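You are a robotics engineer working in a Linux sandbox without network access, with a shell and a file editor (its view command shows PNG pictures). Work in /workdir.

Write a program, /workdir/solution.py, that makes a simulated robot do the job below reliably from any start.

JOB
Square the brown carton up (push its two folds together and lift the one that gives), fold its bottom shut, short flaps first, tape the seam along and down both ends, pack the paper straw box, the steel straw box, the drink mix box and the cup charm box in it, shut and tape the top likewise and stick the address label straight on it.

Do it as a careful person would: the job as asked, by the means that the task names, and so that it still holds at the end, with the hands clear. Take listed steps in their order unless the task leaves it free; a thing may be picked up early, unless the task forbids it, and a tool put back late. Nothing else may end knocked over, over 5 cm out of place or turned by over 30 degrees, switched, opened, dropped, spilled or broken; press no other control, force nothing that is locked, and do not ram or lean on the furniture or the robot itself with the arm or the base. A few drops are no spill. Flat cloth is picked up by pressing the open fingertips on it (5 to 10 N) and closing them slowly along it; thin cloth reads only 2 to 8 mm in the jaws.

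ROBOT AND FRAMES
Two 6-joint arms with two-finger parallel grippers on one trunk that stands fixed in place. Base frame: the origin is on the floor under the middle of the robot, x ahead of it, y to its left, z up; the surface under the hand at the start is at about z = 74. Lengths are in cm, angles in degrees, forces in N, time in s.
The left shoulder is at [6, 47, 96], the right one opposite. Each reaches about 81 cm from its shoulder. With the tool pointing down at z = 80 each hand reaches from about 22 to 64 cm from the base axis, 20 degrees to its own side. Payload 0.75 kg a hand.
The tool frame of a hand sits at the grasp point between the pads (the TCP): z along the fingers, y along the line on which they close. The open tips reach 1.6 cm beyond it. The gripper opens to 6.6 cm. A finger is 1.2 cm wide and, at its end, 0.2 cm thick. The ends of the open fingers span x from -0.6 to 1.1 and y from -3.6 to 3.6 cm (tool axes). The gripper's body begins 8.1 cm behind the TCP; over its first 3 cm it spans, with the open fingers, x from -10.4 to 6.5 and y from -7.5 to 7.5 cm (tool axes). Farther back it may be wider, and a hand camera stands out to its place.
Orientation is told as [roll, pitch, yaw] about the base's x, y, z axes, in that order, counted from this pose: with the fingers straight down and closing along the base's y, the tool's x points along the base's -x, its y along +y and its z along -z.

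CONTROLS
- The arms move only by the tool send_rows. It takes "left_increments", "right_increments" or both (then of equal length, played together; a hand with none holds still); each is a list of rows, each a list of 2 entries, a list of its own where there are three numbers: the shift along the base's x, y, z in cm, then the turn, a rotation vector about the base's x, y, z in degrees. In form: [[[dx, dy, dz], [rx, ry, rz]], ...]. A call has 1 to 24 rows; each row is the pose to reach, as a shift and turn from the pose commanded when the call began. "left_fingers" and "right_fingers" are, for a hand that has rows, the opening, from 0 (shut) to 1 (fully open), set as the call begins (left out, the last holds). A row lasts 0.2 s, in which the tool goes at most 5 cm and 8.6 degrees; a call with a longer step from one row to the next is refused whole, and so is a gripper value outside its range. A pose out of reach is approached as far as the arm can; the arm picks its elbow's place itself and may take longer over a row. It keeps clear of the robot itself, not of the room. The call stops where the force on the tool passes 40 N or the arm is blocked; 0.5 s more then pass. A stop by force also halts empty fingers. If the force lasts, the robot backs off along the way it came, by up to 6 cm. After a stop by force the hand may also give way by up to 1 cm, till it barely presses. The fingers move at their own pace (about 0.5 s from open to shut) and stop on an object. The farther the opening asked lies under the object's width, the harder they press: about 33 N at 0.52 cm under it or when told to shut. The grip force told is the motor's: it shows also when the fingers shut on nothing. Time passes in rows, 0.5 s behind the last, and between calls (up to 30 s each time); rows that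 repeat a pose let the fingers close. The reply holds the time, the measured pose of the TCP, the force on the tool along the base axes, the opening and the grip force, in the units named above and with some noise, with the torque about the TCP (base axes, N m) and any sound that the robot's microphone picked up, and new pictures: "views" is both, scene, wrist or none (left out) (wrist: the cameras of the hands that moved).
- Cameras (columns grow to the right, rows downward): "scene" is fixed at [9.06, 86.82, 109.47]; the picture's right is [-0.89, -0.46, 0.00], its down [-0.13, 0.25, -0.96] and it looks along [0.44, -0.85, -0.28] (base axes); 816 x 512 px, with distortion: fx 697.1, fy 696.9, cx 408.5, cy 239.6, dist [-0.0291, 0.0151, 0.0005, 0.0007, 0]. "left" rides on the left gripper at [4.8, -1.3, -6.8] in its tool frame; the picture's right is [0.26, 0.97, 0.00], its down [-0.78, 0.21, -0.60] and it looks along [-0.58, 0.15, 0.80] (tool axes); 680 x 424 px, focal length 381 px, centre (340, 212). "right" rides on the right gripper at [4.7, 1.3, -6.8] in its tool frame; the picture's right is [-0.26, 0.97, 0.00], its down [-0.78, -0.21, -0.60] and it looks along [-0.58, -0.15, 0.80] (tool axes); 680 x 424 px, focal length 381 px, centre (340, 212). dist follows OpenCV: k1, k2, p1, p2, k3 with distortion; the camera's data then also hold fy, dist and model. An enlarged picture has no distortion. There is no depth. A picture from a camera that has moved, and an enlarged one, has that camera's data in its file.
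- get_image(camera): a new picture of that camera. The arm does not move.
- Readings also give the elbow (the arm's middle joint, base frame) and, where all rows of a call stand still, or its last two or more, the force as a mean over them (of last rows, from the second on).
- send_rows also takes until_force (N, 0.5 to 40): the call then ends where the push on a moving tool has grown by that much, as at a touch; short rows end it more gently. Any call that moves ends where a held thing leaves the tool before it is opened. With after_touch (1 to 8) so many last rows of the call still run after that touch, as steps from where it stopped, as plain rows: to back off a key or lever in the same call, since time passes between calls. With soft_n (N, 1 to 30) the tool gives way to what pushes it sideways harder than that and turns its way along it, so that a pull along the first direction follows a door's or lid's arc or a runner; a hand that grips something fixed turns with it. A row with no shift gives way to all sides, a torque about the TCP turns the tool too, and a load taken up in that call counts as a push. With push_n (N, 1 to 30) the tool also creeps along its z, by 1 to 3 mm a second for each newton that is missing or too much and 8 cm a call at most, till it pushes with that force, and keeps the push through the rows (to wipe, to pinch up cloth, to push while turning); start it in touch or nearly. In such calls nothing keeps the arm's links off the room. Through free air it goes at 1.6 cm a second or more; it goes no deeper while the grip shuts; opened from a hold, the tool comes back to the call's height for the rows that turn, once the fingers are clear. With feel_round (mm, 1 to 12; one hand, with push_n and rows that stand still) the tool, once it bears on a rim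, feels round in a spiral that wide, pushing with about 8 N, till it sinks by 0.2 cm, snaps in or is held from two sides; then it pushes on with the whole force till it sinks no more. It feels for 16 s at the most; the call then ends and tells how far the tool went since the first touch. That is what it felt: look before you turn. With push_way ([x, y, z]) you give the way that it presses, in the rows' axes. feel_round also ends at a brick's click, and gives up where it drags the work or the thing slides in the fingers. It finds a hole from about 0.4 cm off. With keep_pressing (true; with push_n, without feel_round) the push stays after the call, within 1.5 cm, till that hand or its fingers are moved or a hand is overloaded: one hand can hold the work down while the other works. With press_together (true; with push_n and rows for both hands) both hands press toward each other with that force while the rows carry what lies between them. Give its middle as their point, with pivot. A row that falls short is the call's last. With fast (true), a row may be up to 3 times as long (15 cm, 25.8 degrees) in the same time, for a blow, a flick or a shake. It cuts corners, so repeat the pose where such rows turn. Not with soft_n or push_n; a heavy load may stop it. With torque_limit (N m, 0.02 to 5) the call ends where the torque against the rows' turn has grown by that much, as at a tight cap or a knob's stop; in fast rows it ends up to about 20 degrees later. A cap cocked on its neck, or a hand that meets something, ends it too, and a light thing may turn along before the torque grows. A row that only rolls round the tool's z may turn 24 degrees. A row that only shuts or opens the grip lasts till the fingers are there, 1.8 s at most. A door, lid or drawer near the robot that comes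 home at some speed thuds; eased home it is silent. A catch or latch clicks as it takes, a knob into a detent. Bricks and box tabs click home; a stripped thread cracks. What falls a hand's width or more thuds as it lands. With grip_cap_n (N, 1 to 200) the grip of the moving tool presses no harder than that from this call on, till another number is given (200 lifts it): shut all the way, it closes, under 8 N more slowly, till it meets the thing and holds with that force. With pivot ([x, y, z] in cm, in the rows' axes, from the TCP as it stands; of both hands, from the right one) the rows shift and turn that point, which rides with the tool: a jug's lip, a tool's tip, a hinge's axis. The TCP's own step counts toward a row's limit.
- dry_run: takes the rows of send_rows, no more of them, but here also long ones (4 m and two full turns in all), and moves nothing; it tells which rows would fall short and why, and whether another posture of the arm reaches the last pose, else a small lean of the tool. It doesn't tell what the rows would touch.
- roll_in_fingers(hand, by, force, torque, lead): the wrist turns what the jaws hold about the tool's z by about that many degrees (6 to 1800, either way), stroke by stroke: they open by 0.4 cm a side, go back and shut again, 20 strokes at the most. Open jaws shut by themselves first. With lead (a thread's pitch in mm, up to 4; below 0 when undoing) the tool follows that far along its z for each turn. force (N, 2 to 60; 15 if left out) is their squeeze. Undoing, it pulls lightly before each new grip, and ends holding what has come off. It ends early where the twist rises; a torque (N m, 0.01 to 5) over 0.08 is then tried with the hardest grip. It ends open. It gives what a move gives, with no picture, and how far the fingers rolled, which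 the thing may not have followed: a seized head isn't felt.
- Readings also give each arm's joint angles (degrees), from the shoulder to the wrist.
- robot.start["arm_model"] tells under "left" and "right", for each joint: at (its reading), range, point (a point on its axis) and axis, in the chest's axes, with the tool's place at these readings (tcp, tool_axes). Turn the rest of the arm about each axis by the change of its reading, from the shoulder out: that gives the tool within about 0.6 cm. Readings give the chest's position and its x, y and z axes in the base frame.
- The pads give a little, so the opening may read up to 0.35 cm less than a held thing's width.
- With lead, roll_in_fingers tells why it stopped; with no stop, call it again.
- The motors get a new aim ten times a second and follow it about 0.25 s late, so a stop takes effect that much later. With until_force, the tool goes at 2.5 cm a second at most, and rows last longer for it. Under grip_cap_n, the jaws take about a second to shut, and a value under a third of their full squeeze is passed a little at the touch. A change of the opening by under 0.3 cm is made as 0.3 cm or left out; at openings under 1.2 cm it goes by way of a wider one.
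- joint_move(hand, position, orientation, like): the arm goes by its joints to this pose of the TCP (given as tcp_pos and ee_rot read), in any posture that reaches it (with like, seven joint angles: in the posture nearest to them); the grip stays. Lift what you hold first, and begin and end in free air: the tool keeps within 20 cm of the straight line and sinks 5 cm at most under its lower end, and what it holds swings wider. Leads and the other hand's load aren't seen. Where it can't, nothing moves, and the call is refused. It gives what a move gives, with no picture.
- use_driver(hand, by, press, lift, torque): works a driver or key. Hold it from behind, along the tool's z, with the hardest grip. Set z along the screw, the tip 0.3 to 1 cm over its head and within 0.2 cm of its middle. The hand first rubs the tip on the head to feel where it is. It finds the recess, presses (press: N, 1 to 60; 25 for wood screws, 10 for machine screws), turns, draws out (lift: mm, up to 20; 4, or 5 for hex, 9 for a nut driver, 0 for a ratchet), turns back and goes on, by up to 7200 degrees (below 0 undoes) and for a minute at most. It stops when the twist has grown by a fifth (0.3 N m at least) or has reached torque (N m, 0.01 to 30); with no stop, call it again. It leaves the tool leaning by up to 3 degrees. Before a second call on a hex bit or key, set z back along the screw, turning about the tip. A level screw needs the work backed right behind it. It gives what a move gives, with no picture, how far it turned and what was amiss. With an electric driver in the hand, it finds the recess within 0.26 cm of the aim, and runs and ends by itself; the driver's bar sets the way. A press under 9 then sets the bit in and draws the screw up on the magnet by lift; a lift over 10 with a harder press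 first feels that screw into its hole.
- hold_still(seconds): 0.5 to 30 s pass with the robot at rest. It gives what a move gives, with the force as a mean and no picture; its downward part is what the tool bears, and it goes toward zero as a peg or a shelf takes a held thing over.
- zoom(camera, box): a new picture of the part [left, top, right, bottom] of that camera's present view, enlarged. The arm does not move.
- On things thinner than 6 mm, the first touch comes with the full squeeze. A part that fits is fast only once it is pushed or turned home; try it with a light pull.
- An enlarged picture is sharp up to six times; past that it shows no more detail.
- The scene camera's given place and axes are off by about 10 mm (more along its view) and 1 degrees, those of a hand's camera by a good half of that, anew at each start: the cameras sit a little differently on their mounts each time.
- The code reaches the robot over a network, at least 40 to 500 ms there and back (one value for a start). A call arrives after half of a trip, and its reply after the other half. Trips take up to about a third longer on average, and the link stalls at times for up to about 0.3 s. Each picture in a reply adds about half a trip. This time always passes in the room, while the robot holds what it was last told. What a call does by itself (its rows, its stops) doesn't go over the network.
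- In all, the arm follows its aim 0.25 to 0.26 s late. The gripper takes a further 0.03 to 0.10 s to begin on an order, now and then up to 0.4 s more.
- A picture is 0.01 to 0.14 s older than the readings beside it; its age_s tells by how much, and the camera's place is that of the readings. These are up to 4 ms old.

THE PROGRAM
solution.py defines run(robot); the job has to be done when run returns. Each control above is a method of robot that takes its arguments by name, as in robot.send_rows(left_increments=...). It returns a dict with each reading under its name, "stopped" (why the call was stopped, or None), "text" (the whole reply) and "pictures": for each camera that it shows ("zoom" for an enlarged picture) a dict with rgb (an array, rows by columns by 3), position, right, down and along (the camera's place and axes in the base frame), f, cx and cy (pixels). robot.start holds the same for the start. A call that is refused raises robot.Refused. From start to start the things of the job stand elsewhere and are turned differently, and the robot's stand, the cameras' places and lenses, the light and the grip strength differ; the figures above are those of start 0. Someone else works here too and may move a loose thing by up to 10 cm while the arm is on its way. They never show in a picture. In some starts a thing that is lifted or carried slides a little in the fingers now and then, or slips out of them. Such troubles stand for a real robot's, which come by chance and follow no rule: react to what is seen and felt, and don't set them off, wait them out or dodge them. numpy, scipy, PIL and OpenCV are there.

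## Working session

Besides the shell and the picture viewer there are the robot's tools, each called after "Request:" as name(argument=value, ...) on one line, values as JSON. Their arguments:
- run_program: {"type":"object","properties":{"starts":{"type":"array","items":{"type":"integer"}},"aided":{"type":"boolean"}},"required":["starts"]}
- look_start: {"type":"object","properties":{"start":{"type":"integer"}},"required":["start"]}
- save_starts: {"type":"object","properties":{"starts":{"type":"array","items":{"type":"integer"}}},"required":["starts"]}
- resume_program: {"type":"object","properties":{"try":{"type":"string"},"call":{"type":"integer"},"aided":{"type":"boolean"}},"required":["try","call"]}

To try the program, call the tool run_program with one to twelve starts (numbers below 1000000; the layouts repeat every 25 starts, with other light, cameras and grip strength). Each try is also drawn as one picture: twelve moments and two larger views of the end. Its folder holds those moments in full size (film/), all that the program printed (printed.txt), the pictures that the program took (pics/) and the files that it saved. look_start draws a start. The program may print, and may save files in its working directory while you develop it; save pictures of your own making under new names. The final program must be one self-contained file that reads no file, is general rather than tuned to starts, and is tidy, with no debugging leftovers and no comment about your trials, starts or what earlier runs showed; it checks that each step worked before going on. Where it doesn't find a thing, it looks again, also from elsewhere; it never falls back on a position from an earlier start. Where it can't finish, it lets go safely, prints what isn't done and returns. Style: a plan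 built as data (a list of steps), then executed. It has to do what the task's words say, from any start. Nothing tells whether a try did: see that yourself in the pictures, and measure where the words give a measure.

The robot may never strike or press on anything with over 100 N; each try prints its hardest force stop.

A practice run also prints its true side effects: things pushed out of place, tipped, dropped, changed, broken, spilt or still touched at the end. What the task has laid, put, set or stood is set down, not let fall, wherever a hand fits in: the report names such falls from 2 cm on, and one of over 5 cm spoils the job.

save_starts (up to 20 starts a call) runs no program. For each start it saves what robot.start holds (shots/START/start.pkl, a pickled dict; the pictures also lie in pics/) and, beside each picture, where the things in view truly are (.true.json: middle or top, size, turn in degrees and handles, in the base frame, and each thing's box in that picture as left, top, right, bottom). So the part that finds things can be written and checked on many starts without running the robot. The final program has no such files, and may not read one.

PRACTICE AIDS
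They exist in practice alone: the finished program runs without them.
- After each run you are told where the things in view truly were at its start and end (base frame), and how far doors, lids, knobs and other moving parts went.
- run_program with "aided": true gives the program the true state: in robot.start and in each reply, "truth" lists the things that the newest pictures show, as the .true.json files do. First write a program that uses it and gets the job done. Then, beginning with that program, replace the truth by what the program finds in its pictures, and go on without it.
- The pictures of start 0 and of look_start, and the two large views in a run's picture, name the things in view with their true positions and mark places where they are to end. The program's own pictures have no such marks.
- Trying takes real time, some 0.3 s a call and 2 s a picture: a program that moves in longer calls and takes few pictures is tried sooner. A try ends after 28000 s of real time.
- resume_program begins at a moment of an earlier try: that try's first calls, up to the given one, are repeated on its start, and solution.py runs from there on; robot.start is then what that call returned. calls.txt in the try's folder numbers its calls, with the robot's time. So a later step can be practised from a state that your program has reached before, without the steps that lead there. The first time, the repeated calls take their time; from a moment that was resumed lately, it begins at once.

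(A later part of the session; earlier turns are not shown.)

```bash
cd /workdir; cat dev/p0_math.py dev/p1_rig.py; cat dev/b.sh
```

```text
import re
from functools import partial

import cv2
import numpy as np
from scipy import ndimage, optimize
from scipy.spatial.transform import Rotation

# ---------------------------------------------------------------- geometry

X, Y, Z = np.eye(3)
TABLE = 74.0
TOOL_DOWN = np.diag([-1.0, 1.0, -1.0])
HANDS = ("left", "right")


def vec(*values):
    return np.array(values, float)


def unit(v):
    return np.asarray(v, float) / np.linalg.norm(v)


def turn(axis, degrees=1.0):
    """Rotation matrix of the rotation vector axis * degrees."""
    return cv2.Rodrigues(np.radians(np.asarray(axis, float) * degrees))[0]


def turn_vector(rot):
    return Rotation.from_matrix(rot).as_rotvec(degrees=True)


def sind(degrees):
    return np.sin(np.radians(degrees))


def cosd(degrees):
    return np.cos(np.radians(degrees))


def atand(y, x):
    return np.degrees(np.arctan2(y, x))


def wrap(degrees, period=360.0):
    return (degrees + period / 2) % period - period / 2


def aim(along, camera_side):
    """Tool axes with the fingers along `along` and the hand camera toward `camera_side`."""
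    z = unit(along)
    x = unit(camera_side - z * (camera_side @ z))
    return np.column_stack([x, np.cross(z, x), z])


def lean(toward, degrees, camera_side=None):
    """Tool axes with the fingers pointing down and by some degrees toward a level direction."""
    return aim(-Z * cosd(degrees) + toward * sind(degrees), -toward if camera_side is None else camera_side)


class Pose:
    """A rigid frame; `@` chains frames or carries points into the parent frame."""

    def __init__(self, p=(0, 0, 0), r=np.eye(3)):
        self.p, self.r = np.array(p, float), np.array(r, float)

    def __matmul__(self, other):
        if isinstance(other, Pose):
            return Pose(self.p + self.r @ other.p, self.r @ other.r)
        return np.asarray(other, float) @ self.r.T + self.p

    def __add__(self, shift):
        return Pose(self.p + shift, self.r)

    def __sub__(self, shift):
        return Pose(self.p - shift, self.r)

    def inv(self):
        return Pose(-self.r.T @ self.p, self.r.T)

    def turned(self, rot, about):
        return Pose(about + rot @ (self.p - about), rot @ self.r)

    def toward(self, other, share):
        return Pose(self.p + share * (other.p - self.p), turn(turn_vector(other.r @ self.r.T), share) @ self.r)

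    def gap(self, other):
        """Distance and angle to another pose."""
        return np.linalg.norm(other.p - self.p), np.linalg.norm(turn_vector(other.r @ self.r.T))

    @property
    def yaw(self):
        return atand(self.r[1, 0], self.r[0, 0])


def level(p, yaw):
    return Pose(p, turn(Z, yaw))


# ---------------------------------------------------------------- the arms' kinematics

SHOULDER = {"left": vec(6, 47, 96), "right": vec(6, -47, 96)}
MIRROR = {"left": vec(-1, 1, 1, -1, 1, -1), "right": np.ones(6)}
UPPER_ARM, FOREARM, HAND_LENGTH = vec(5.955, 0, 30), 30.0, 19.97
WRIST_ZERO = np.array([[0.0, 0, 1], [0, 1, 0], [-1, 0, 0]])
EASY_POSTURE = vec(30, 20, 90, 0, 70, 0)
JOINT_LOW, JOINT_HIGH = vec(-175, -104, 16, -175, -105, -175), vec(175, 70, 178, 175, 126, 175)


def forward(hand, joints):
    q = joints * MIRROR[hand]
    upper = turn(Z, q[0]) @ turn(Y, q[1])
    fore = upper @ turn(Y, q[2] - 90)
    tool = fore @ turn(X, q[3]) @ turn(Y, q[4]) @ turn(X, q[5]) @ WRIST_ZERO
    return Pose(SHOULDER[hand] + upper @ UPPER_ARM + FOREARM * fore[:, 0] + HAND_LENGTH * tool[:, 2], tool)


def postures(hand, pose):
    """The two sets of joint angles, wrist bent either way, that bring the tool to a pose or nearest to it."""
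    wrist = pose.p - HAND_LENGTH * pose.r[:, 2] - SHOULDER[hand]
    upper, span = np.linalg.norm(UPPER_ARM), np.linalg.norm(wrist)
    offset = atand(UPPER_ARM[0], UPPER_ARM[2])
    bend = np.degrees(np.arccos(np.clip((span**2 - upper**2 - FOREARM**2) / (2 * upper * FOREARM), -1, 1)))
    pitch = atand(np.hypot(wrist[0], wrist[1]), wrist[2]) - atand(FOREARM * sind(bend), upper + FOREARM * cosd(bend))
    arm = [atand(wrist[1], wrist[0]), pitch - offset, bend + offset]
    m = (turn(Z, arm[0]) @ turn(Y, arm[1] + arm[2] - 90)).T @ pose.r @ WRIST_ZERO.T
    roll, nod, spin = atand(m[1, 0], -m[2, 0]), atand(np.hypot(m[1, 0], m[2, 0]), m[0, 0]), atand(m[0, 1], m[0, 2])
    return [MIRROR[hand] * vec(*arm, *wrap(w)) for w in (vec(roll, nod, spin), vec(roll + 180, -nod, spin + 180))]


def inverse(hand, pose, near):
    """The joint angles for a tool pose that are reached from `near` without flipping the wrist."""
    return near + min((wrap(q - near) for q in postures(hand, pose)), key=lambda change: np.abs(change).sum())


def joint_margin(joints):
    """Degrees left to the nearest joint's end."""
    return min((joints - JOINT_LOW).min(), (JOINT_HIGH - joints).min())


def best_posture(hand, poses, near=EASY_POSTURE):
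    """The joint angles at the first pose from which the arm follows the others best, and its least margin."""
    rated = []
    for first in postures(hand, poses[0]):
        joints, margin = first, 25.0
        for pose in poses:
            joints = inverse(hand, pose, joints)
            margin = min(margin, joint_margin(joints))
        rated.append((margin - 0.02 * np.abs(first - near).sum(), margin, first))
    _, margin, first = max(rated, key=lambda entry: entry[0])
    return first, margin


# ---------------------------------------------------------------- moving the arms

JOINT_FRICTION = vec(0.23, 0.68, 0.46, 0.18, 0.14, 0.39)  # degrees by which each joint trails its aim
JOINT_SAG = np.array([[0, 0.026, 0.024, 0, 0, 0],  # degrees per cm of lever: of the wrist,
                      [0, 0, 0.01, 0.014, 0.02, 0],  # of the hand's length
                      [0, 0, 0, 0, 0.28, 0.35]])  # and of the tool's x axis
JOINT_GIVE = vec(0.21, 0.21, 0.21, 1.0, 1.0, 1.0)  # degrees per N m
FULL_GAP = 6.6
TIP = 1.6  # the fingertips reach this far beyond the TCP
FLANK = 21  # degrees by which the fingers widen on the side away from the camera
HAND_OUTLINE = np.array([[0, 3.6, TIP], [0, -3.6, TIP], [6.5, 0, -7], [-10.5, 0, -11], [0, 7.5, -8], [0, -7.5, -8],
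                         [0, 0, -24]])


class Trouble(Exception):
    """A step has not worked."""


def sag(hand, joints):
    """The angles by which the aims have to lead for the arm to bear its own weight."""
    def heights(q):
        pose = forward(hand, q)
        return vec(pose.p[2] - HAND_LENGTH * pose.r[2, 2], HAND_LENGTH * pose.r[2, 2], pose.r[2, 0])

    levers = (np.array([heights(joints + step) for step in np.eye(6)]) - heights(joints)) / np.radians(1)
    return (JOINT_SAG * levers.T).sum(axis=0)


def give(hand, joints, point, force):
    """The angles by which the joints yield to a force on a point of the tool."""
    def place(q):
        return forward(hand, q) @ point

    levers = (np.array([place(joints + step) for step in np.eye(6)]) - place(joints)) / np.radians(1) / 100
    return JOINT_GIVE * (levers @ force)


def at_tip(point, axes):
    """The tool pose that has its fingertips at `point`."""
    return Pose(point - TIP * axes[:, 2], axes)


class Push(Pose):
    """A tool pose in which a point of the tool presses with a force."""

    def __init__(self, pose, force, point=TIP * Z):
        super().__init__(pose.p, pose.r)
        self.force, self.point = np.array(force, float), point


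def between(a, b, share):
    """The goal part way from one goal to another."""
    pushes = [goal for goal in (a, b) if isinstance(goal, Push)]
    if not pushes:
        return a.toward(b, share)
    first, last = (getattr(goal, "force", np.zeros(3)) for goal in (a, b))
    return Push(a.toward(b, share), first + share * (last - first), pushes[-1].point)


def sweep(hand, joints, hold, first, last, rows=16):
    """Tool poses that carry a held thing's middle along a straight line while the wrist joints turn evenly."""
    start, end = inverse(hand, first @ hold, joints), inverse(hand, last @ hold, EASY_POSTURE)
    poses = []
    for share in np.linspace(0, 1, rows + 1):
        q, wanted = start + share * (end - start), first.p + share * (last.p - first.p)
        q[:3] = optimize.least_squares(lambda arm: forward(hand, vec(*arm, *q[3:])) @ hold.inv().p - wanted, q[:3]).x
        poses.append(forward(hand, q))
    return poses


def read_pose(reply, hand):
    rot = Rotation.from_euler("xyz", reply[hand + "_ee_rot"], degrees=True).as_matrix()
    return Pose(reply[hand + "_tcp_pos"], rot @ TOOL_DOWN)


def camera_pose(picture):
    axes = np.column_stack([picture["right"], picture["down"], picture["along"]])
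    return Pose(picture["position"], Rotation.from_matrix(axes).as_matrix())


class Arm:
    """Where one hand truly is and is meant to be, and the command that brings the soft joints there."""

    def __init__(self, name, start):
        self.name = name
        self.error = np.zeros(6)  # true joint angles less the read ones
        self.mount = read_pose(start, name).inv() @ camera_pose(start["pictures"][name])
        self.mount_error = Pose()
        self.load = None  # the point of the tool at which a held thing weighs, and its weight
        self.outline = HAND_OUTLINE
        self.read(start)
        self.stand()
        self.sent = Pose(forward(name, self.joints + sag(name, self.joints)).p, TOOL_DOWN)

    def read(self, reply):
        name = self.name
        self.read_joints = inverse(name, read_pose(reply, name), np.delete(reply[name + "_joint angles"], 2))
        self.gap = reply[name + "_finger_gap"]

    @property
    def pose(self):
        return forward(self.name, self.read_joints + self.error)

    def stand(self):
        """Take the present pose as the goal, as the robot does after a stop."""
        self.joints, self.goal = self.read_joints + self.error, self.pose
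        self.lag, self.trim, self.lead = np.zeros(6), np.zeros(6), np.zeros(6)
        self.sent = forward(self.name, self.read_joints)

    def calibrate(self, numbers):
        self.joints = self.joints + numbers[6:] - self.error
        self.mount_error, self.error = Pose(numbers[:3], turn(numbers[3:6])), numbers[6:]
        self.goal = forward(self.name, self.joints)

    def command_for(self, goal):
        joints = inverse(self.name, goal, self.joints)
        self.lag = np.clip(self.lag + 3 * (joints - self.joints), -JOINT_FRICTION, JOINT_FRICTION)
        self.joints, self.goal = joints, goal
        self.lead = self.lag + self.trim + sag(self.name, joints)
        if self.load:
            self.lead -= give(self.name, joints, self.load[0], -Z * self.load[1])
        if isinstance(goal, Push):
            self.lead += give(self.name, joints, goal.point, goal.force)
        return forward(self.name, np.clip(joints - self.error + self.lead, JOINT_LOW + 1, JOINT_HIGH - 1))


class Rig:
    """The two arms, moved by poses."""

    right_limit = -66.0  # the hands keep this side of the wall at the table's right end

    def __init__(self, robot):
        self.robot = robot
        self.arms = {hand: Arm(hand, robot.start) for hand in HANDS}
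        self.left, self.right = self.arms["left"], self.arms["right"]
        self.ceiling = TABLE + 10  # the hands travel above this height
        self.heard = ""

    def in_reach(self, hand, pose):
        """Whether the arm can stand there with room to spare, clear of the trunk and the wall."""
        wrist = pose @ vec(0, 0, -HAND_LENGTH)
        return (np.linalg.norm(wrist - SHOULDER[hand]) < 58 and wrist[0] > np.interp(wrist[2], [100, 112], [21, 13])
                and np.linalg.norm((wrist - SHOULDER[hand])[:2]) > 15 and (pose @ HAND_OUTLINE)[:, 1].min() > self.right_limit)

    def note(self, reply):
        for hand, arm in self.arms.items():
            if hand + "_tcp_pos" in reply:
                arm.read(reply)
        self.heard += "".join(line for line in reply["text"].splitlines() if line.startswith("heard"))
        return reply

    def play(self, paths, gaps=None, **options):
        """Send lists of goal poses, one for each row. Returns why the call was stopped, or None."""
        commands = self.within_row_limits({h: [self.arms[h].command_for(g) for g in path] for h, path in paths.items()})
        fingers = {h + "_fingers": float(np.clip(g / FULL_GAP, 0, 1)) for h, g in (gaps or {}).items()}
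        for first in range(0, max(map(len, commands.values())), 22):
            rows = {}
            for hand, poses in commands.items():
                arm, part = self.arms[hand], poses[first:first + 22]
                rows[hand + "_increments"] = [
                    [(c.p - arm.sent.p).tolist(), turn_vector(c.r @ arm.sent.r.T).tolist()] for c in part]
                arm.sent = part[-1]
            reply = self.note(self.robot.send_rows(**rows, **fingers, **options))
            for hand in commands:
                arm = self.arms[hand]
                if reply["stopped"]:
                    arm.stand()
                elif re.search(rf"{hand} hand out of reach.*\b{len(part)}\b", reply["text"]):
                    arm.sent = forward(hand, arm.read_joints + arm.lead)
            if reply["stopped"]:
                return reply["stopped"]
        return None

    def within_row_limits(self, commands):
        """Split rows that are too long."""
        out = {h: [self.arms[h].sent] for h in commands}
        for row in zip(*commands.values()):
            last = {h: out[h][-1] for h in commands}
            parts = 1 + int(max(np.max(last[h].gap(c) / vec(4.8, 8.0)) for h, c in zip(commands, row)))
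            for hand, pose in zip(commands, row):
                out[hand] += [last[hand].toward(pose, (k + 1) / parts) for k in range(parts)]
        return {h: poses[1:] for h, poses in out.items()}

    def move(self, left=None, right=None, step=4.0, spin=7.0, rest=0, gaps=None, **options):
        """Go straight to a pose, or through a list of them; `step` cm and `spin` degrees a row at most."""
        ways = {h: w if isinstance(w, list) else [w] for h, w in zip(HANDS, (left, right)) if w is not None}
        for hand in gaps or {}:
            ways.setdefault(hand, [self.arms[hand].goal])
        paths = {h: [self.arms[h].goal] for h in ways}
        for leg in range(max(map(len, ways.values()))):
            ends = {h: (paths[h][-1], w[min(leg, len(w) - 1)]) for h, w in ways.items()}
            rows = 1 + int(max(np.max(a.gap(b) / vec(step, spin)) for a, b in ends.values()) - 1e-6)
            rise = max(np.linalg.norm(getattr(b, "force", 0) - getattr(a, "force", 0)) for a, b in ends.values())
            rows = max(rows, int(rise / 4))
            for hand, (a, b) in ends.items():
                paths[hand] += [between(a, b, (k + 1) / rows) for k in range(rows)]
        stopped = self.play({h: p[1:] + p[-1:] * rest for h, p in paths.items()}, gaps, **options)
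        if stopped and "until_force" not in options:
            raise Trouble(f"a move was stopped: {stopped}")
        return stopped

    def travel(self, left=None, right=None, gaps=None):
        """Go joint by joint, above the ceiling, to a pose or to the first of a list in a posture that suits all."""
        ways = {}
        for hand, goal in zip(HANDS, (left, right)):
            if goal is not None:
                arm = self.arms[hand]
                joints = best_posture(hand, goal if isinstance(goal, list) else [goal], arm.joints)[0]
                if joints[4] * arm.joints[4] < 150:
                    self.flip_wrist(arm, joints)
                ways[hand], arm.trim = (arm.joints, joints), np.zeros(6)
        rows = 1 + int(max(np.abs(b - a).max() for a, b in ways.values()) / 6)
        paths = {}
        for hand, (a, b) in ways.items():
            poses = [forward(hand, a + (b - a) * k / rows) for k in range(rows + 1)]
            paths[hand] = [self.lifted(self.arms[hand], pose) for pose in poses] + poses[-1:]
        self.move(**paths, spin=7.7, rest=1, gaps=gaps)

    def lifted(self, arm, pose, spare=0.0):
        return pose + Z * max(0, self.ceiling + spare - (pose @ arm.outline)[:, 2].min())

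    def flip_wrist(self, arm, joints):
        """Rows cannot be trusted to lead through the straight wrist, so the arm goes by its joints."""
        self.move(**{arm.name: self.lifted(arm, arm.goal, 5)})
        goal = self.lifted(arm, forward(arm.name, joints), 5)
        arm.joints, arm.lag, arm.trim = inverse(arm.name, goal, joints), np.zeros(6), np.zeros(6)
        arm.sent = arm.command_for(goal)
        angles = Rotation.from_matrix(arm.sent.r @ TOOL_DOWN).as_euler("xyz", degrees=True)
        reply = self.note(self.robot.joint_move(hand=arm.name, position=arm.sent.p.tolist(), orientation=angles.tolist(),
                                                like=np.insert(arm.joints, 2, 0).tolist()))
        if reply["stopped"]:
            arm.stand()
            raise Trouble(f"the {arm.name} arm was stopped on its way")

    def settle(self, *hands, within=0.15, tries=2):
        """In free air: trim the commands until the hands stand where they are meant to."""
        for _ in range(tries):
            off = [self.arms[h] for h in hands if np.any(self.arms[h].pose.gap(self.arms[h].goal) > vec(within, 0.8))]
            if not off:
                break
            for arm in off:
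                miss = np.clip(arm.joints - arm.read_joints - arm.error, -2, 2)
                arm.trim, arm.lag = arm.trim + 0.8 * miss, np.clip(arm.lag + 1.5 * miss, -JOINT_FRICTION, JOINT_FRICTION)
            self.move(**{arm.name: arm.goal for arm in off}, rest=1)

    def grip(self, rows=4, **gaps):
        options = {k: gaps.pop(k) for k in list(gaps) if k not in HANDS}
        self.move(gaps=gaps, rest=rows - 1, **options)
#!/bin/bash
# usage: b.sh exp.py [try ckname]
cd /workdir
cat $(ls dev/p[0-9]*.py) dev/devlib.py > solution.py
if [ -n "$2" ]; then python3 - <<P >> solution.py
import base64,pickle,sys
d=open('runs/$2/ck_$3.pkl','rb').read(); print('RESUME=%r; AFTER="$3"'%base64.b64encode(d)); print('resume $2 call',pickle.loads(d)[0],file=sys.stderr)
P
fi
cat dev/$1 >> solution.py; python3 -m py_compile solution.py; date
```

```bash
cd /workdir; cat dev/p3_things.py dev/p4_eyes.py dev/p5_job.py
```

```text
# ---------------------------------------------------------------- the carton

LENGTH, WIDTH, HEIGHT, FLAP, BOARD = 21.0, 14.0, 9.6, 7.0, 0.36
WALLS = ("front", "left", "back", "right")
LONG, SHORT = ("front", "back"), ("left", "right")
ENDS = {"bottom": -1, "top": 1}


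class Carton:
    """The carton's own frame: x toward its left wall, y toward its back wall, z from its bottom to its top.

    `opening` is the angle between the front and the end walls (0 flat, 90 square); flaps count from
    0 (in line with the wall) to 90 (shut).
    """

    def __init__(self, pose, opening=90.0, flaps=None):
        self.pose, self.opening = pose, opening
        self.flaps = dict(flaps or {(wall, end): 0.0 for wall in WALLS for end in ENDS})

    def wall(self, name):
        """A frame in the middle of the wall's board: x along the wall, y inward, z toward the top."""
        across = vec(-cosd(self.opening), sind(self.opening), 0)
        middle, along = {"front": (-WIDTH / 2 * across, X), "left": (LENGTH / 2 * X, across),
                         "back": (WIDTH / 2 * across, -X), "right": (-LENGTH / 2 * X, -across)}[name]
        inward = np.cross(Z, along)
        return self.pose @ Pose(middle - inward * BOARD / 2, np.column_stack([along, inward, Z]))

    def flap(self, wall, end, angle=None):
        """A frame in the middle of the flap's crease: x along it, y to the inner face, z to the free edge."""
        sign = ENDS[end]
        crease = Pose(Z * sign * (HEIGHT / 2 - (BOARD if wall in SHORT else 0)), np.diag([sign, 1, sign]))
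        return self.wall(wall) @ crease @ Pose(r=turn(X, -(self.flaps[wall, end] if angle is None else angle)))

    def blocks(self):
        parts = []
        for name in WALLS:
            wall, half = self.wall(name), (LENGTH if name in LONG else WIDTH) / 2
            parts.append(Block(wall, (-half, -BOARD / 2, -HEIGHT / 2), (half, BOARD / 2, HEIGHT / 2), "card"))
            half -= BOARD
            parts += [Block(self.flap(name, end), (-half, -BOARD / 2, 0), (half, BOARD / 2, FLAP), "card") for end in ENDS]
        return parts

    def moved(self, pose):
        return Carton(pose, self.opening, self.flaps)

    def opened(self, opening):
        """The same carton at another opening, its front wall where it was."""
        shift = vec(cosd(self.opening) - cosd(opening), sind(opening) - sind(self.opening), 0) * WIDTH / 2
        return Carton(self.pose @ Pose(shift), opening, self.flaps)

    def bent(self, flaps):
        return Carton(self.pose, self.opening, {**self.flaps, **flaps})

    def upright(self):
        """For a standing carton: the level frame in its middle with x away from the robot and y along the seam."""
        return level(self.pose.p, wrap(self.pose.yaw - 90, 180))

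    def sides(self):
        """For a standing carton: the walls on the robot's left and right, the near one and the far one."""
        return SHORT[::int(np.sign(self.pose.r[1, 0]))] + LONG[::int(np.sign(self.pose.r[0, 1]))]

    def footing(self):
        """For a carton that lies on its front wall: the level frame on the table under that wall's middle."""
        return level((*self.wall("front").p[:2], TABLE), self.pose.yaw - 90)


def fit_carton(views, known, reach, swing, loose=()):
    """Fit the carton's place and opening to pictures, and the angles of the flaps that are named as loose."""
    def model(pose, opening, *angles):
        return known.moved(pose).opened(opening).bent(dict(zip(loose, angles)))

    def blocks(*numbers):
        return model(*numbers).blocks()

    def agreement(angles):
        trusts = [view.edge_matches(blocks(pose, *angles), view.camera, 4)[4] for view in views]
        return (np.concatenate(trusts) - 0.3).sum() - 0.03 * np.abs(angles - expected).sum()

    expected = vec(known.opening, *(known.flaps[flap] for flap in loose))
    give_way = 6 if known.opening > 10 else 0.3
    pose, angles, support = place(views, lambda at, opening: blocks(at, opening, *expected[1:]), known.pose, reach, swing,
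                                  expected[:1], [give_way])
    angles = vec(*angles, *expected[1:])
    for flap in np.eye(len(angles), dtype=bool)[1:]:
        angles = max((np.where(flap, angle, angles) for angle in range(-80, 106, 5)), key=agreement)
    if loose:
        pose, angles, support = place(views, blocks, pose, 0, 0, angles, [give_way] + [6] * len(loose))
    return model(pose, *angles), support


def flat_carton(pose):
    """The folded carton whose middle lies at a level pose, its top flaps toward that pose's x."""
    return Carton(pose @ Pose((0, 0, 0.6), np.column_stack([Y, Z, X])), 2.0)


# ---------------------------------------------------------------- the tape gun, the goods and the label

GUN_ROLL, GUN_ROLLER, GUN_NOSE = vec(3.76, 1.09, 0), vec(14.05, -4.9, 0.2), vec(14.5, -5, -2.9)
GUN_REST, GUN_WEIGHT, ROLLER_RADIUS = 2.9, 4.9, 1.25
GOODS = {"steel straw box": (vec(16, 4, 2.4), "blue"), "paper straw box": (vec(16, 4, 3.2), "red"),
         "drink mix box": (vec(7, 4.5, 3.6), "orange"), "cup charm box": (vec(6, 4.5, 3), "purple")}
TRAY_FLOOR = TABLE + 0.4
LABEL, FEEDER_TOP = vec(11.4, 7.6, 0.02), TABLE + 7.5


def disc(frame, radius, low, high, colour):
    half = radius * vec(cosd(15), sind(15)) * 1.01
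    return [Block(frame @ level((0, 0, 0), a), (*-half, low), (*half, high), colour) for a in range(0, 180, 30)]


def gun_blocks(pose, roll="card"):
    """The gun lies on its side: x from the handle to the nose, y from the roller to the tape roll."""
    axle = pose @ Pose(GUN_ROLL)
    handle = Block(pose, (-15.05, -2.7, -1.6), (-2.1, -0.68, 1.6), "red")
    return [handle] + disc(axle, 5.42, -2.15, 2.65, roll) + disc(axle, 3.8, -2.25, 2.75, "red")


def hanging_gun_blocks(pose):
    """The gun with its grey side plate and the tape that runs from its roll round the roller to the blade."""
    def ribbon(first, last):
        length, heading = np.linalg.norm(last - first), atand(*(last - first)[::-1])
        return Block(pose @ level((*first, 0), heading), (0, -0.05, -2.15), (length, 0.05, 2.65), "tape")

    plate = [Block(pose, (-2.6, -3.4, -3), (7, 2, -2.35), None), Block(pose @ level((6, -0.7, 0), -28), (0, -2.2, -3), (10, 2, -2.35), None)]
    return gun_blocks(pose, "tape") + plate + [ribbon(vec(8.64, 3.44), vec(12.92, -5.44)), ribbon(vec(15, -4), vec(12.6, -2.1))]


def goods_blocks(name, pose):
    size, colour = GOODS[name]
    return [Block(pose, -size / 2, size / 2, colour)]


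def label_blocks(pose):
    return [Block(pose, -LABEL / 2, LABEL / 2, "white")]


# ---------------------------------------------------------------- looking

PARK = {"left": Pose((30, 46, 108), TOOL_DOWN), "right": Pose((30, -46, 108), TOOL_DOWN)}
SIDE = {"left": 1, "right": -1}
OTHER = {"left": "right", "right": "left"}


def heading_of(direction):
    return atand(direction[1], direction[0])


class Eyes:
    """Takes pictures with the hands' cameras and calibrates the arms by them."""

    def __init__(self, rig):
        self.rig, self.white = rig, {}

    def shoot(self, hand):
        arm, picture = self.rig.arms[hand], self.rig.robot.get_image(camera=hand)["pictures"][hand]
        joints = inverse(hand, camera_pose(picture) @ arm.mount.inv(), arm.read_joints)
        pose = forward(hand, joints + arm.error) @ arm.mount @ arm.mount_error
        view = View(picture["rgb"], Camera(pose, picture["f"], vec(picture["cx"], picture["cy"]) - 0.5), self.white.get(hand))
        view.hand, view.joints = hand, joints
        self.white[hand] = view.white
        return view

    def viewpoints(self, hand, target, heading, dip, distance, rolls=range(0, 360, 20)):
        """Tool poses, with their joint angles, from which the camera sees the target between the open fingers."""
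        along = vec(cosd(heading) * cosd(dip), sind(heading) * cosd(dip), -sind(dip))
        for roll in rolls:
            axes = aim(along, vec(-sind(heading), cosd(heading), 0)) @ turn(Z, roll) @ turn(X, -6)
            pose = Pose(target - distance * along, axes) @ self.rig.arms[hand].mount.inv()
            if self.rig.in_reach(hand, pose):
                for joints in postures(hand, pose):
                    if joint_margin(joints) > 12 and abs(joints[4]) > 25:
                        yield pose, joints

    def look(self, hand, target, heading, dip, distance, **limits):
        """A picture from the given side and steepness, or from the nearest to them that the arm can reach."""
        arm = self.rig.arms[hand]
        easy = heading_of(target - SHOULDER[hand])
        for share in np.linspace(0, 1, 6):
            towards = heading + share * wrap(easy - heading)
            choice = [(np.abs(joints - arm.joints).max() + 200 * (joints[4] < 0), pose) for pose, joints
                      in self.viewpoints(hand, target, towards, dip + share * (50 - dip), distance, **limits)
                      if (pose @ HAND_OUTLINE)[:, 2].min() > TABLE + 9]
            if choice:
                self.rig.travel(**{hand: min(choice, key=lambda entry: entry[0])[1]}, gaps={hand: FULL_GAP})
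                return self.shoot(hand)
        raise Trouble(f"the {hand} hand cannot get to look there")

    def spread_viewpoints(self, hand, target, count):
        """Viewpoints whose wrist angles differ as much as possible."""
        pool = [(pose, joints) for heading in range(-150, 180, 30) for dip, distance in ((42, 44), (58, 38), (78, 41))
                for pose, joints in self.viewpoints(hand, target, heading, dip, distance)
                if joints[4] > 0 and np.abs(joints[3:]).max() < 125 and pose.p[0] < 58 and pose.p[2] > TABLE + 21
                and (pose @ HAND_OUTLINE)[:, 2].min() > TABLE + 17]
        angles = np.array([joints * vec(1.5, 1.5, 1.5, 1, 1.5, 0.7) for _, joints in pool])
        picked = [np.argmax(angles[:, 5])]
        while len(picked) < count:
            picked.append(np.argmax(np.linalg.norm(angles[:, None] - angles[picked], axis=2).min(axis=1)))
        return [pool[k][0] for k in sorted(picked, key=lambda k: angles[k, 5])]

    def calibrate(self, pose):
        """Find each arm's joint and camera errors from many views of the flat carton that lies near a pose."""
        views = []
        for hand in HANDS:
            for viewpoint in self.spread_viewpoints(hand, pose.p, 7):
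                self.rig.travel(**{hand: viewpoint})
                views.append(self.shoot(hand))
            self.rig.travel(**{hand: PARK[hand]})

        def cameras(numbers):
            errors = dict(zip(HANDS, numbers[:24].reshape(2, 12)))
            for view in views:
                error = errors[view.hand]
                eye = forward(view.hand, view.joints + error[6:]) @ self.rig.arms[view.hand].mount
                yield Camera(eye @ Pose(error[:3], turn(error[3:6])), view.camera.focus, view.camera.centre)

        def build(numbers):
            blocks = flat_carton(slid(pose, numbers[24:])).blocks()
            return [(camera, blocks) for camera in cameras(numbers)]

        marks = vec((8, 12, 1), (-8, 12, 1), (8, -12, 1), (-8, -12, 1))
        seen = [view.camera.project(slide([view], flat_carton(pose).blocks(), pose, 6, 8) @ marks) for view in views]
        spread = vec(*[0.4, 0.4, 0.8, 0.35, 0.35, 0.35, 1, 1, 1, 2.5, 2.5, 2.5] * 2, 4, 4, 6)

        def misses(numbers):
            points = slid(pose, numbers[24:]) @ marks
            pixels = [camera.project(points) - wanted for camera, wanted in zip(cameras(numbers), seen)]
            return np.concatenate([np.ravel(pixels) / 8, numbers / spread])

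        rough = optimize.least_squares(misses, np.zeros(27), loss="soft_l1", x_scale=spread, max_nfev=12).x
        numbers, doubt, support = fit_edges(views, build, np.zeros(27), spread, rough, (20, 14, 10, 7, 5, 3, 3))
        dbg('cal', numbers=numbers, doubt=doubt, support=support, views=views, built=build(numbers))  # DEV
        if support < 0.75:
            raise Trouble("the pictures of the flat carton do not agree")
        for hand, error in zip(HANDS, numbers[:24].reshape(2, 12)):
            self.rig.arms[hand].calibrate(error)
        return slid(pose, numbers[24:])


# ---------------------------------------------------------------- keeping track of the things

class Bench:
    """What is known of the things on the table, and how it is found out."""

    def __init__(self, robot):
        self.rig = Rig(robot)
        self.eyes = Eyes(self.rig)
        self.carton = self.gun = self.gun_home = self.hold = self.label = None
        self.goods = {}

    def search(self, what, hand, blocks_at, pose, sights, reach, swing, least=0.6):
        """Look for a thing from one (heading, dip, distance) after another until it is found."""
        for sight in sights:
            view = self.eyes.look(hand, pose.p, *sight)
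            found, _, support = place([view], blocks_at, pose, reach, swing)
            dbg(what, pose=found, support=support, views=[view], built=[(view.camera, blocks_at(found))])  # DEV
            if support > least:
                return found
        raise Trouble(f"the {what} was not found")

    def calibrate(self):
        self.rig.travel(**PARK, gaps=dict(left=FULL_GAP, right=FULL_GAP))
        sights = [(-50, 62, 50), (-70, 55, 52), (-30, 55, 52)]
        rough = self.search("flat carton", "left", lambda pose: flat_carton(pose).blocks(), level((46, -7, TABLE), 0),
                            sights, 20, 36, least=0.25)
        self.carton = flat_carton(self.eyes.calibrate(rough))

    def survey(self):
        middle = self.carton.pose.p
        self.label = self.find_label(level((middle[0] + 9, middle[1] - 24, FEEDER_TOP), 0))
        self.rig.right_limit = self.label.p[1] - 44
        self.gun = self.find_gun(level((self.label.p[0] - 9, self.label.p[1] - 17, TABLE + GUN_REST), 0))
        self.rig.travel(right=PARK["right"])
        for name, (size, _) in GOODS.items():
            self.goods[name] = level((middle[0], middle[1] + 40, TRAY_FLOOR + size[2] / 2), 0)
        self.find_goods(list(GOODS))
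        self.rig.travel(left=PARK["left"])

    def find_label(self, near):
        sights = [(20, 70, 36), (0, 55, 34), (50, 60, 38)]
        return self.search("label", "right", label_blocks, near, sights, 14, 30)

    def find_gun(self, near):
        sights = [(0, 78, 38), (-30, 60, 38), (30, 60, 42)]
        return self.search("tape gun", "right", gun_blocks, near, sights, 14, 36)

    def find_goods(self, names):
        """Find boxes near where they were last seen; a box that glare or a finger hides gets another look."""
        missing = list(names)
        for sight in [(0, 72, 36), (-45, 58, 36), (45, 58, 36), (0, 50, 40)]:
            view = self.eyes.look("left", np.mean([self.goods[name].p for name in missing], axis=0), *sight)
            for name in list(missing):
                pose, _, support = place([view], partial(goods_blocks, name), self.goods[name], 18, 36)
                dbg(name, pose=pose, support=support, views=[view], built=[(view.camera, goods_blocks(name, pose))])  # DEV
                if support > 0.55:
                    self.goods[name] = pose
                    missing.remove(name)
            if not missing:
                return
        raise Trouble(f"the {missing[0]} was not found")

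    def hover(self, hand, blocks_at, pose, standoff, find):
        """Bring the open hand to its standoff at a thing, which may be moved meanwhile, and return the thing's pose."""
        for _ in range(3):
            self.rig.travel(**{hand: standoff(pose)}, gaps={hand: FULL_GAP})
            view = self.eyes.shoot(hand)
            found, _, support = place([view], blocks_at, pose, 11, 6)
            dbg('hover', pose=found, support=support, views=[view], built=[(view.camera, blocks_at(found))])  # DEV
            if support > 0.35 and np.all(pose.gap(found) < vec(1.5, 6)):
                return found
            before, pose = pose, find(pose)
            if np.all(before.gap(pose) < vec(0.7, 4)):
                self.rig.travel(**{hand: standoff(pose)})
                return pose
        raise Trouble("a thing does not stay where it is")

    def set_carton(self, carton):
        self.carton = carton
        self.rig.ceiling = max(FEEDER_TOP, *((b.pose @ (CORNERS * b.half))[:, 2].max() for b in carton.blocks())) + 2.5

    def find_carton(self, loose=(), hands=HANDS):
        """Look at the carton from both sides, and from elsewhere while the pictures leave doubt."""
        guesses = [(self.carton, 3, 8), (self.carton, 12, 30)]
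        if abs(self.carton.pose.r[2, 2]) < 0.5:
            guesses += [(self.carton.opened(opening), 8, 18) for opening in (2, 25, 40, 55, 70, 85)]
        best, views = (None, 0), []
        for heading, dip in [(55, 52), (30, 62), (80, 45)]:
            for hand in hands:
                views.append(self.eyes.look(hand, self.carton.pose.p, -SIDE[hand] * heading, dip, 48))
            for guess in guesses:
                best = max(best, fit_carton(views, *guess, loose), key=lambda fit: fit[1])
                sure = best[1] > (0.55 if np.all(self.carton.pose.gap(best[0].pose) < vec(2, 6)) else 0.65)
                if sure:
                    break
            dbg('carton', carton=best[0], support=best[1], views=views, built=[(v.camera, best[0].blocks()) for v in views])  # DEV
            if sure:
                break
        if best[1] < 0.5:
            raise Trouble("the carton was not found")
        self.set_carton(best[0])

    def carton_is_there(self):
        """A glance from where the hands stand. If the carton has been moved, it is looked for anew."""
        views = [self.eyes.shoot(hand) for hand in HANDS if self.rig.arms[hand].gap > FULL_GAP - 0.5]
        carton, support = fit_carton(views, self.carton, 11, 0)
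        dbg('glance', carton=carton, support=support, views=views, built=[(v.camera, carton.blocks()) for v in views])  # DEV
        if support > 0.25 and np.all(self.carton.pose.gap(carton.pose) < vec(1.2, 4)):
            return True
        self.find_carton()
        return False

    def approach(self, standoffs, gaps):
        """Bring the hands to the poses that standoffs() gives for the carton, which may be moved meanwhile."""
        for attempt in range(3):
            before, goals = self.carton.pose, standoffs()
            self.rig.travel(**goals, gaps={hand: FULL_GAP for hand in goals})
            if self.carton_is_there():
                break
            if np.all(before.gap(self.carton.pose) < vec(1, 4)):
                self.rig.travel(**standoffs())
                break
        else:
            raise Trouble("the carton does not stay where it is")
        self.rig.grip(rows=2, **gaps)
```

```bash
cd /workdir; cat dev/p6_fold.py
```

```text
# ---------------------------------------------------------------- squaring and folding the carton

RIGHT_FOLD = -LENGTH / 2 - WIDTH


class Folding(Bench):
    """The steps that give the carton its shape."""

    def work_place(self, y, z, axes):
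        """Where the standing carton is worked on: in reach of both arms, short of the label's feeder."""
        return Pose((np.clip(self.label.p[0] - 15, 36.5, 39), y, TABLE + z), axes)

    def align(self):
        """Slide the flat carton, caged by its bottom flaps, square to the robot and away from the feeder."""
        def cage(at, room, height, force=0):
            left = at_tip(vec(-8.3, LENGTH / 2 - BOARD + 0.7 + room, height), lean(-Y, 4))
            right = at_tip(vec(-8.3, RIGHT_FOLD + BOARD - 0.7 - room, height), lean(X, 16, -Y))
            down = -1.0 * Z * (height == 0)
            return dict(left=Push(at @ left, down - force * at.r[:, 1]), right=Push(at @ right, down + force * at.r[:, 1]))

        rig, goods = self.rig, min(pose.p[1] for pose in self.goods.values())
        goal = level((np.clip(self.label.p[0] - 14, 39, 44), min(self.label.p[1] + 37.5, goods - 19.5), TABLE), 0)
        for _ in range(3):
            if np.all(goal.gap(self.carton.footing()) < vec(2, 5)):
                return
            self.approach(lambda: cage(self.carton.footing(), 1.5, 13), dict(left=5.3, right=0))
            footing = self.carton.footing()
            rig.move(**cage(footing, 1.5, 2), rest=1)
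            rig.settle(*HANDS)
            rig.move(**cage(footing, 1.5, 0), step=1.5)
            rig.move(**cage(footing, 0, 0, 8), step=1)
            rig.move(**cage(goal, 0, 0, 8), step=1, spin=2.5, rest=2)
            rig.move(**cage(goal, 1.2, 1), step=1.5)
            rig.move(**cage(goal, 1.5, 13))
            self.set_carton(self.carton.moved(goal @ footing.inv() @ self.carton.pose))
            self.find_carton()
        raise Trouble("the flat carton does not slide into place")

    def open_carton(self):
        """Push the two folds together and lift the right one, which gives once the fingers lie flush on the folds."""
        def left(force, tilt, room=0.0, lift=0.0):
            tips = at_tip(vec(0, LENGTH / 2 + 1.1 + room, lift), lean(-Y, tilt, -Y))
            return Push(at @ tips, at.r @ vec(0, -force, -3 * (lift == 0)))

        def right(force, tilt, angle=0.0, room=0.0, lift=0.0):
            fold = vec(0, -LENGTH / 2, lift + 1.1 * sind(tilt)) + turn(X, -angle) @ vec(0, -WIDTH - 0.2 - room, 0)
            return Push(at @ at_tip(fold, lean(Y, tilt)), at.r @ vec(0, force, -3 * (angle == lift == 0)))

        def standoffs():
            nonlocal at
            at = self.carton.footing()
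            return dict(left=left(0, 10, 2, 12), right=right(0, 24, 0, 2, 12))

        def span():
            return np.linalg.norm(rig.left.pose @ (TIP * Z) - rig.right.pose @ (TIP * Z))

        rig, at = self.rig, None
        self.approach(standoffs, dict(left=5.3, right=5.3))
        before = at
        for force, tilt, other in [(29, 12, 30), (32, 17, 34), (32, 10, 27), (33, 20, 33)]:
            rig.move(left=left(0, tilt, 1.7, 0.7), right=right(0, other, 0, 1.7, 0.7), rest=1)
            rig.settle(*HANDS)
            rig.move(left=[left(0, tilt, 1.2), left(0, tilt, -1), left(12, tilt, -0.6)],
                     right=[right(0, other, 0, 1.2), right(0, other, 0, -1), right(12, other, 0, -0.6)], step=0.8, rest=1)
            flat = span()
            if flat < LENGTH + WIDTH + 0.1:
                raise Trouble("a fingertip has slid over a fold")
            rig.move(right=right(14, other, 9), step=0.5)
            rig.move(left=[left(force, tilt + change) for change in (0, 3, -3, 0)], step=0.5, spin=1.2,
                     right=[right(force, other + change, angle) for change, angle in ((0, 10), (3, 11), (-3, 12), (0, 14))])
            rig.move(left=left(14, tilt), right=[right(22, other - 3, 22), right(14, 22, 38)], step=0.8, rest=1)
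            print('span',force,flat,span())  # DEV
            if span() < flat - 0.9:
                break
            rig.move(left=[left(10, tilt), left(0, tilt, 1, 0.2)], right=[right(10, other, 2), right(0, other, 0, 1, 0.2)], step=1)
        else:
            raise Trouble("the carton has not opened")
        at = level((48.5, min(at.p[1], max(self.label.p[1] + 35, 6)), TABLE), 0)
        rig.move(left=left(11, 30, 0, 0.1), right=right(11, 22, 55, 0, -1), step=1.5, spin=4)
        rig.move(right=[right(11, 22, angle, 0, -1.5) for angle in (65, 74)], step=1.5, rest=8)
        rig.move(left=left(0, 22, 0.3, 5), right=right(0, 22, 38, 2), step=1.5)
        rig.move(left=left(0, 20, 3.5, 17), right=right(0, 22, 38, 2.5, 10))
        self.set_carton(self.carton.moved(at @ before.inv() @ self.carton.pose).opened(30))
        self.find_carton()
        if self.carton.opening < 18:
            raise Trouble("the carton has not stayed open")

    def square_carton(self):
        """With the front flap pinned down, push the walls past square so that they spring back to it."""
        def pin(x, z):
            return at_tip(vec(x, -2.2, z), lean(turn(Z, -9) @ X, 49))

        def push(angle, room=0.0):
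            tilt = np.interp(angle, [30, 80, 130], [24, 35, 45])
            fold = vec(-1.2, -LENGTH / 2 - room, BOARD) + turn(X, -angle) @ vec(0, -WIDTH - 0.2, 0)
            slope = min(tilt - FLANK, 90 - angle)
            return at_tip(fold + np.interp(angle, [30, 80], [3.4, 2.8]) * vec(0, sind(slope), -cosd(slope)), lean(Y, tilt))

        rig = self.rig
        self.approach(lambda: dict(left=self.carton.footing() @ pin(-13, 16),
                                   right=self.carton.footing() @ push(self.carton.opening, 1.8) + 14 * Z), dict(left=0.8, right=4))
        at, first = self.carton.footing(), int(self.carton.opening)
        rig.move(left=at @ pin(-12.8, 2.2), right=at @ push(first, 1.8), rest=1)
        rig.settle("left")
        rig.move(left=[at @ pin(-10.2, 1.6), Push(at @ pin(-10.2, 0.8), -14 * Z)], step=1.5, rest=1)
        rig.move(right=[Push(at @ push(angle), at.r @ vec(0, sind(angle), cosd(angle)) * angle / 18)
                        for angle in np.linspace(first, 137, 22)], step=1.5, rest=15)
        rig.move(right=[at @ push(angle) for angle in range(132, 68, -4)], step=1.2)
        rig.move(left=[at @ pin(-10.2, 1.6), at @ pin(-13, 2.5), at @ pin(-13.5, 17)], right=at @ push(70, 3) + 9 * Z, step=2.5)
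        self.set_carton(self.carton.opened(85))
        self.find_carton()
        if self.carton.opening < 78:
            raise Trouble("the carton is not square")

    def stand_carton(self):
        """Take the lying carton by its upper bottom flap and stand it on its top flaps."""
        def pinch(back=0, lift=0, dip=0.25):
            flap, side = self.carton.flap("back", "bottom"), self.carton.pose.r[:, 0]
            axes = aim(-flap.r[:, 2] - 0.8 * side - dip * Z, -flap.r[:, 2] - dip * Z)
            return Pose(flap @ vec(0, 0, 6) + side - back * axes[:, 2] + lift * Z, axes)

        rig = self.rig
        self.approach(lambda: dict(left=pinch(5, 10)), dict(left=4.5))
        rig.travel(right=PARK["right"])
        rig.move(left=pinch(4.2), rest=1)
        rig.settle("left")
        rig.move(left=[pinch(), pinch(dip=0)], step=2, rest=1)
        rig.grip(left=0)
        if rig.left.gap < 0.1:
            raise Trouble("the flap is not between the fingers")
        hold = self.carton.pose.inv() @ pinch(dip=0)
        goal = self.work_place(-5, HEIGHT / 2 + FLAP, np.column_stack([Y, X, -Z]))
        rig.move(left=sweep("left", rig.left.joints, hold, self.carton.pose + 11 * Z, goal + 6 * Z), step=2, spin=7.5)
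        rig.move(left=[(goal + 2 * Z) @ hold, (goal - 0.4 * Z) @ hold], step=1, rest=1)
        rig.grip(left=4)
        rig.move(left=rig.left.goal @ Pose(-7 * Z))
        self.set_carton(self.carton.moved(goal))
        self.find_carton()

    def fold_short_flaps(self, end):
        """Push both at once, so that the carton stays, and far past level, since they spring back.

        Each push begins a little toward its fold, which keeps the carton square while the flaps enter.
        """
        def push(wall, angle):
            tilt, aside = np.interp(angle, [0, 90, 130], [38, 32, 22]), np.interp(angle, [40, 100], [1.5, 0])
            point, away = self.carton.flap(wall, end, angle) @ vec(0, -0.3, 5), self.carton.upright().r[:, 0]
            point += away * (1.3 + (self.carton.pose.p - point) @ away) - aside * self.carton.wall(wall).r[:, 0]
            return at_tip(point, lean(self.carton.wall(wall).r[:, 1], tilt, -away))

        def both(angles, lift=0):
            return {hand: [push(wall, angle) + lift * Z for angle in angles] for hand, wall in zip(HANDS, walls)}

        rig, flaps = self.rig, [(wall, end) for wall in SHORT]
        walls = self.carton.sides()[:2]
        first = min(self.carton.flaps[flap] for flap in flaps) - 25
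        self.approach(lambda: both([min(first, 0)], 10), dict(left=0, right=0))
        rig.move(**both([first]), rest=1)
        rig.settle(*HANDS)
        rig.move(**both(np.linspace(first, 150, 18)), step=1.5, rest=15)
        rig.move(**both(range(150, 59, -10)), step=2)
        rig.move(**both([50], 8))
        self.set_carton(self.carton.bent(dict.fromkeys(flaps, 78)))
        self.find_carton(flaps)
        if min(self.carton.flaps[flap] for flap in flaps) < 65:
            raise Trouble("a short flap has sprung back")

    def fold_long_flaps(self, end):
        """One hand holds the short flaps under while the other turns the near flap over them; then the far flap."""
        def pinch(hand, angle, back=0):
            flap, side = self.carton.flap(walls[hand], end, angle), SIDE[hand] * self.carton.upright().r[:, 1]
            axes = aim(-side - 0.25 * flap.r[:, 2], -flap.r[:, 2])
            return Pose(flap @ vec(0, 0, 4.6) + 9.8 * side - back * axes[:, 2], axes)

        def wedge(depth):
            top = self.carton.upright()
            return at_tip(top @ vec(2.3, 0, HEIGHT / 2 - BOARD / 2 - depth), aim(-Z, -top.r[:, 0]))

        def take(hand):
            rig.move(**{hand: pinch(hand, first[hand], 4)}, rest=1)
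            rig.settle(hand)
            rig.move(**{hand: pinch(hand, first[hand])}, step=2, rest=1)
            rig.grip(**{hand: 0})
            if rig.arms[hand].gap < 0.1:
                raise Trouble("a long flap is not between the fingers")

        def roll(hand, low, high):
            return [pinch(hand, angle) for angle in np.linspace(low, high, 10)]

        rig, walls = self.rig, dict(zip(HANDS, self.carton.sides()[2:]))
        first = {hand: self.carton.flaps[wall, end] for hand, wall in walls.items()}
        self.approach(lambda: dict(left=[pinch("left", first["left"], 9) + 5 * Z] + roll("left", 0, 80), right=wedge(-10) - 5 * Y),
                      dict(left=3.5))
        take("left")
        rig.move(right=wedge(-6), rest=1)
        rig.settle("right")
        rig.move(right=wedge(1.5), step=1.5, rest=1)
        rig.move(left=roll("left", first["left"], 50), rest=1)
        rig.move(right=[wedge(-5), wedge(-10) - 5 * Y], step=2)
        rig.move(left=roll("left", 50, 75))
        rig.travel(right=[pinch("right", first["right"], 8) + 4 * Z] + roll("right", 0, 80), gaps=dict(right=3.5))
        take("right")
        rig.move(right=roll("right", first["right"], 75), rest=12)
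        rig.move(**{hand: roll(hand, 70, 45) for hand in HANDS})
        rig.grip(left=3, right=3)
        rig.move(**{hand: pinch(hand, 45, 6) for hand in HANDS}, step=2)
        flaps = [(wall, end) for wall in LONG]
        self.set_carton(self.carton.bent({**dict.fromkeys(flaps, 42), **{(wall, end): 85 for wall in SHORT}}))
        self.find_carton(flaps)
        if min(self.carton.flaps[flap] for flap in flaps) < 28:
            raise Trouble("a long flap is not over the short ones")
```

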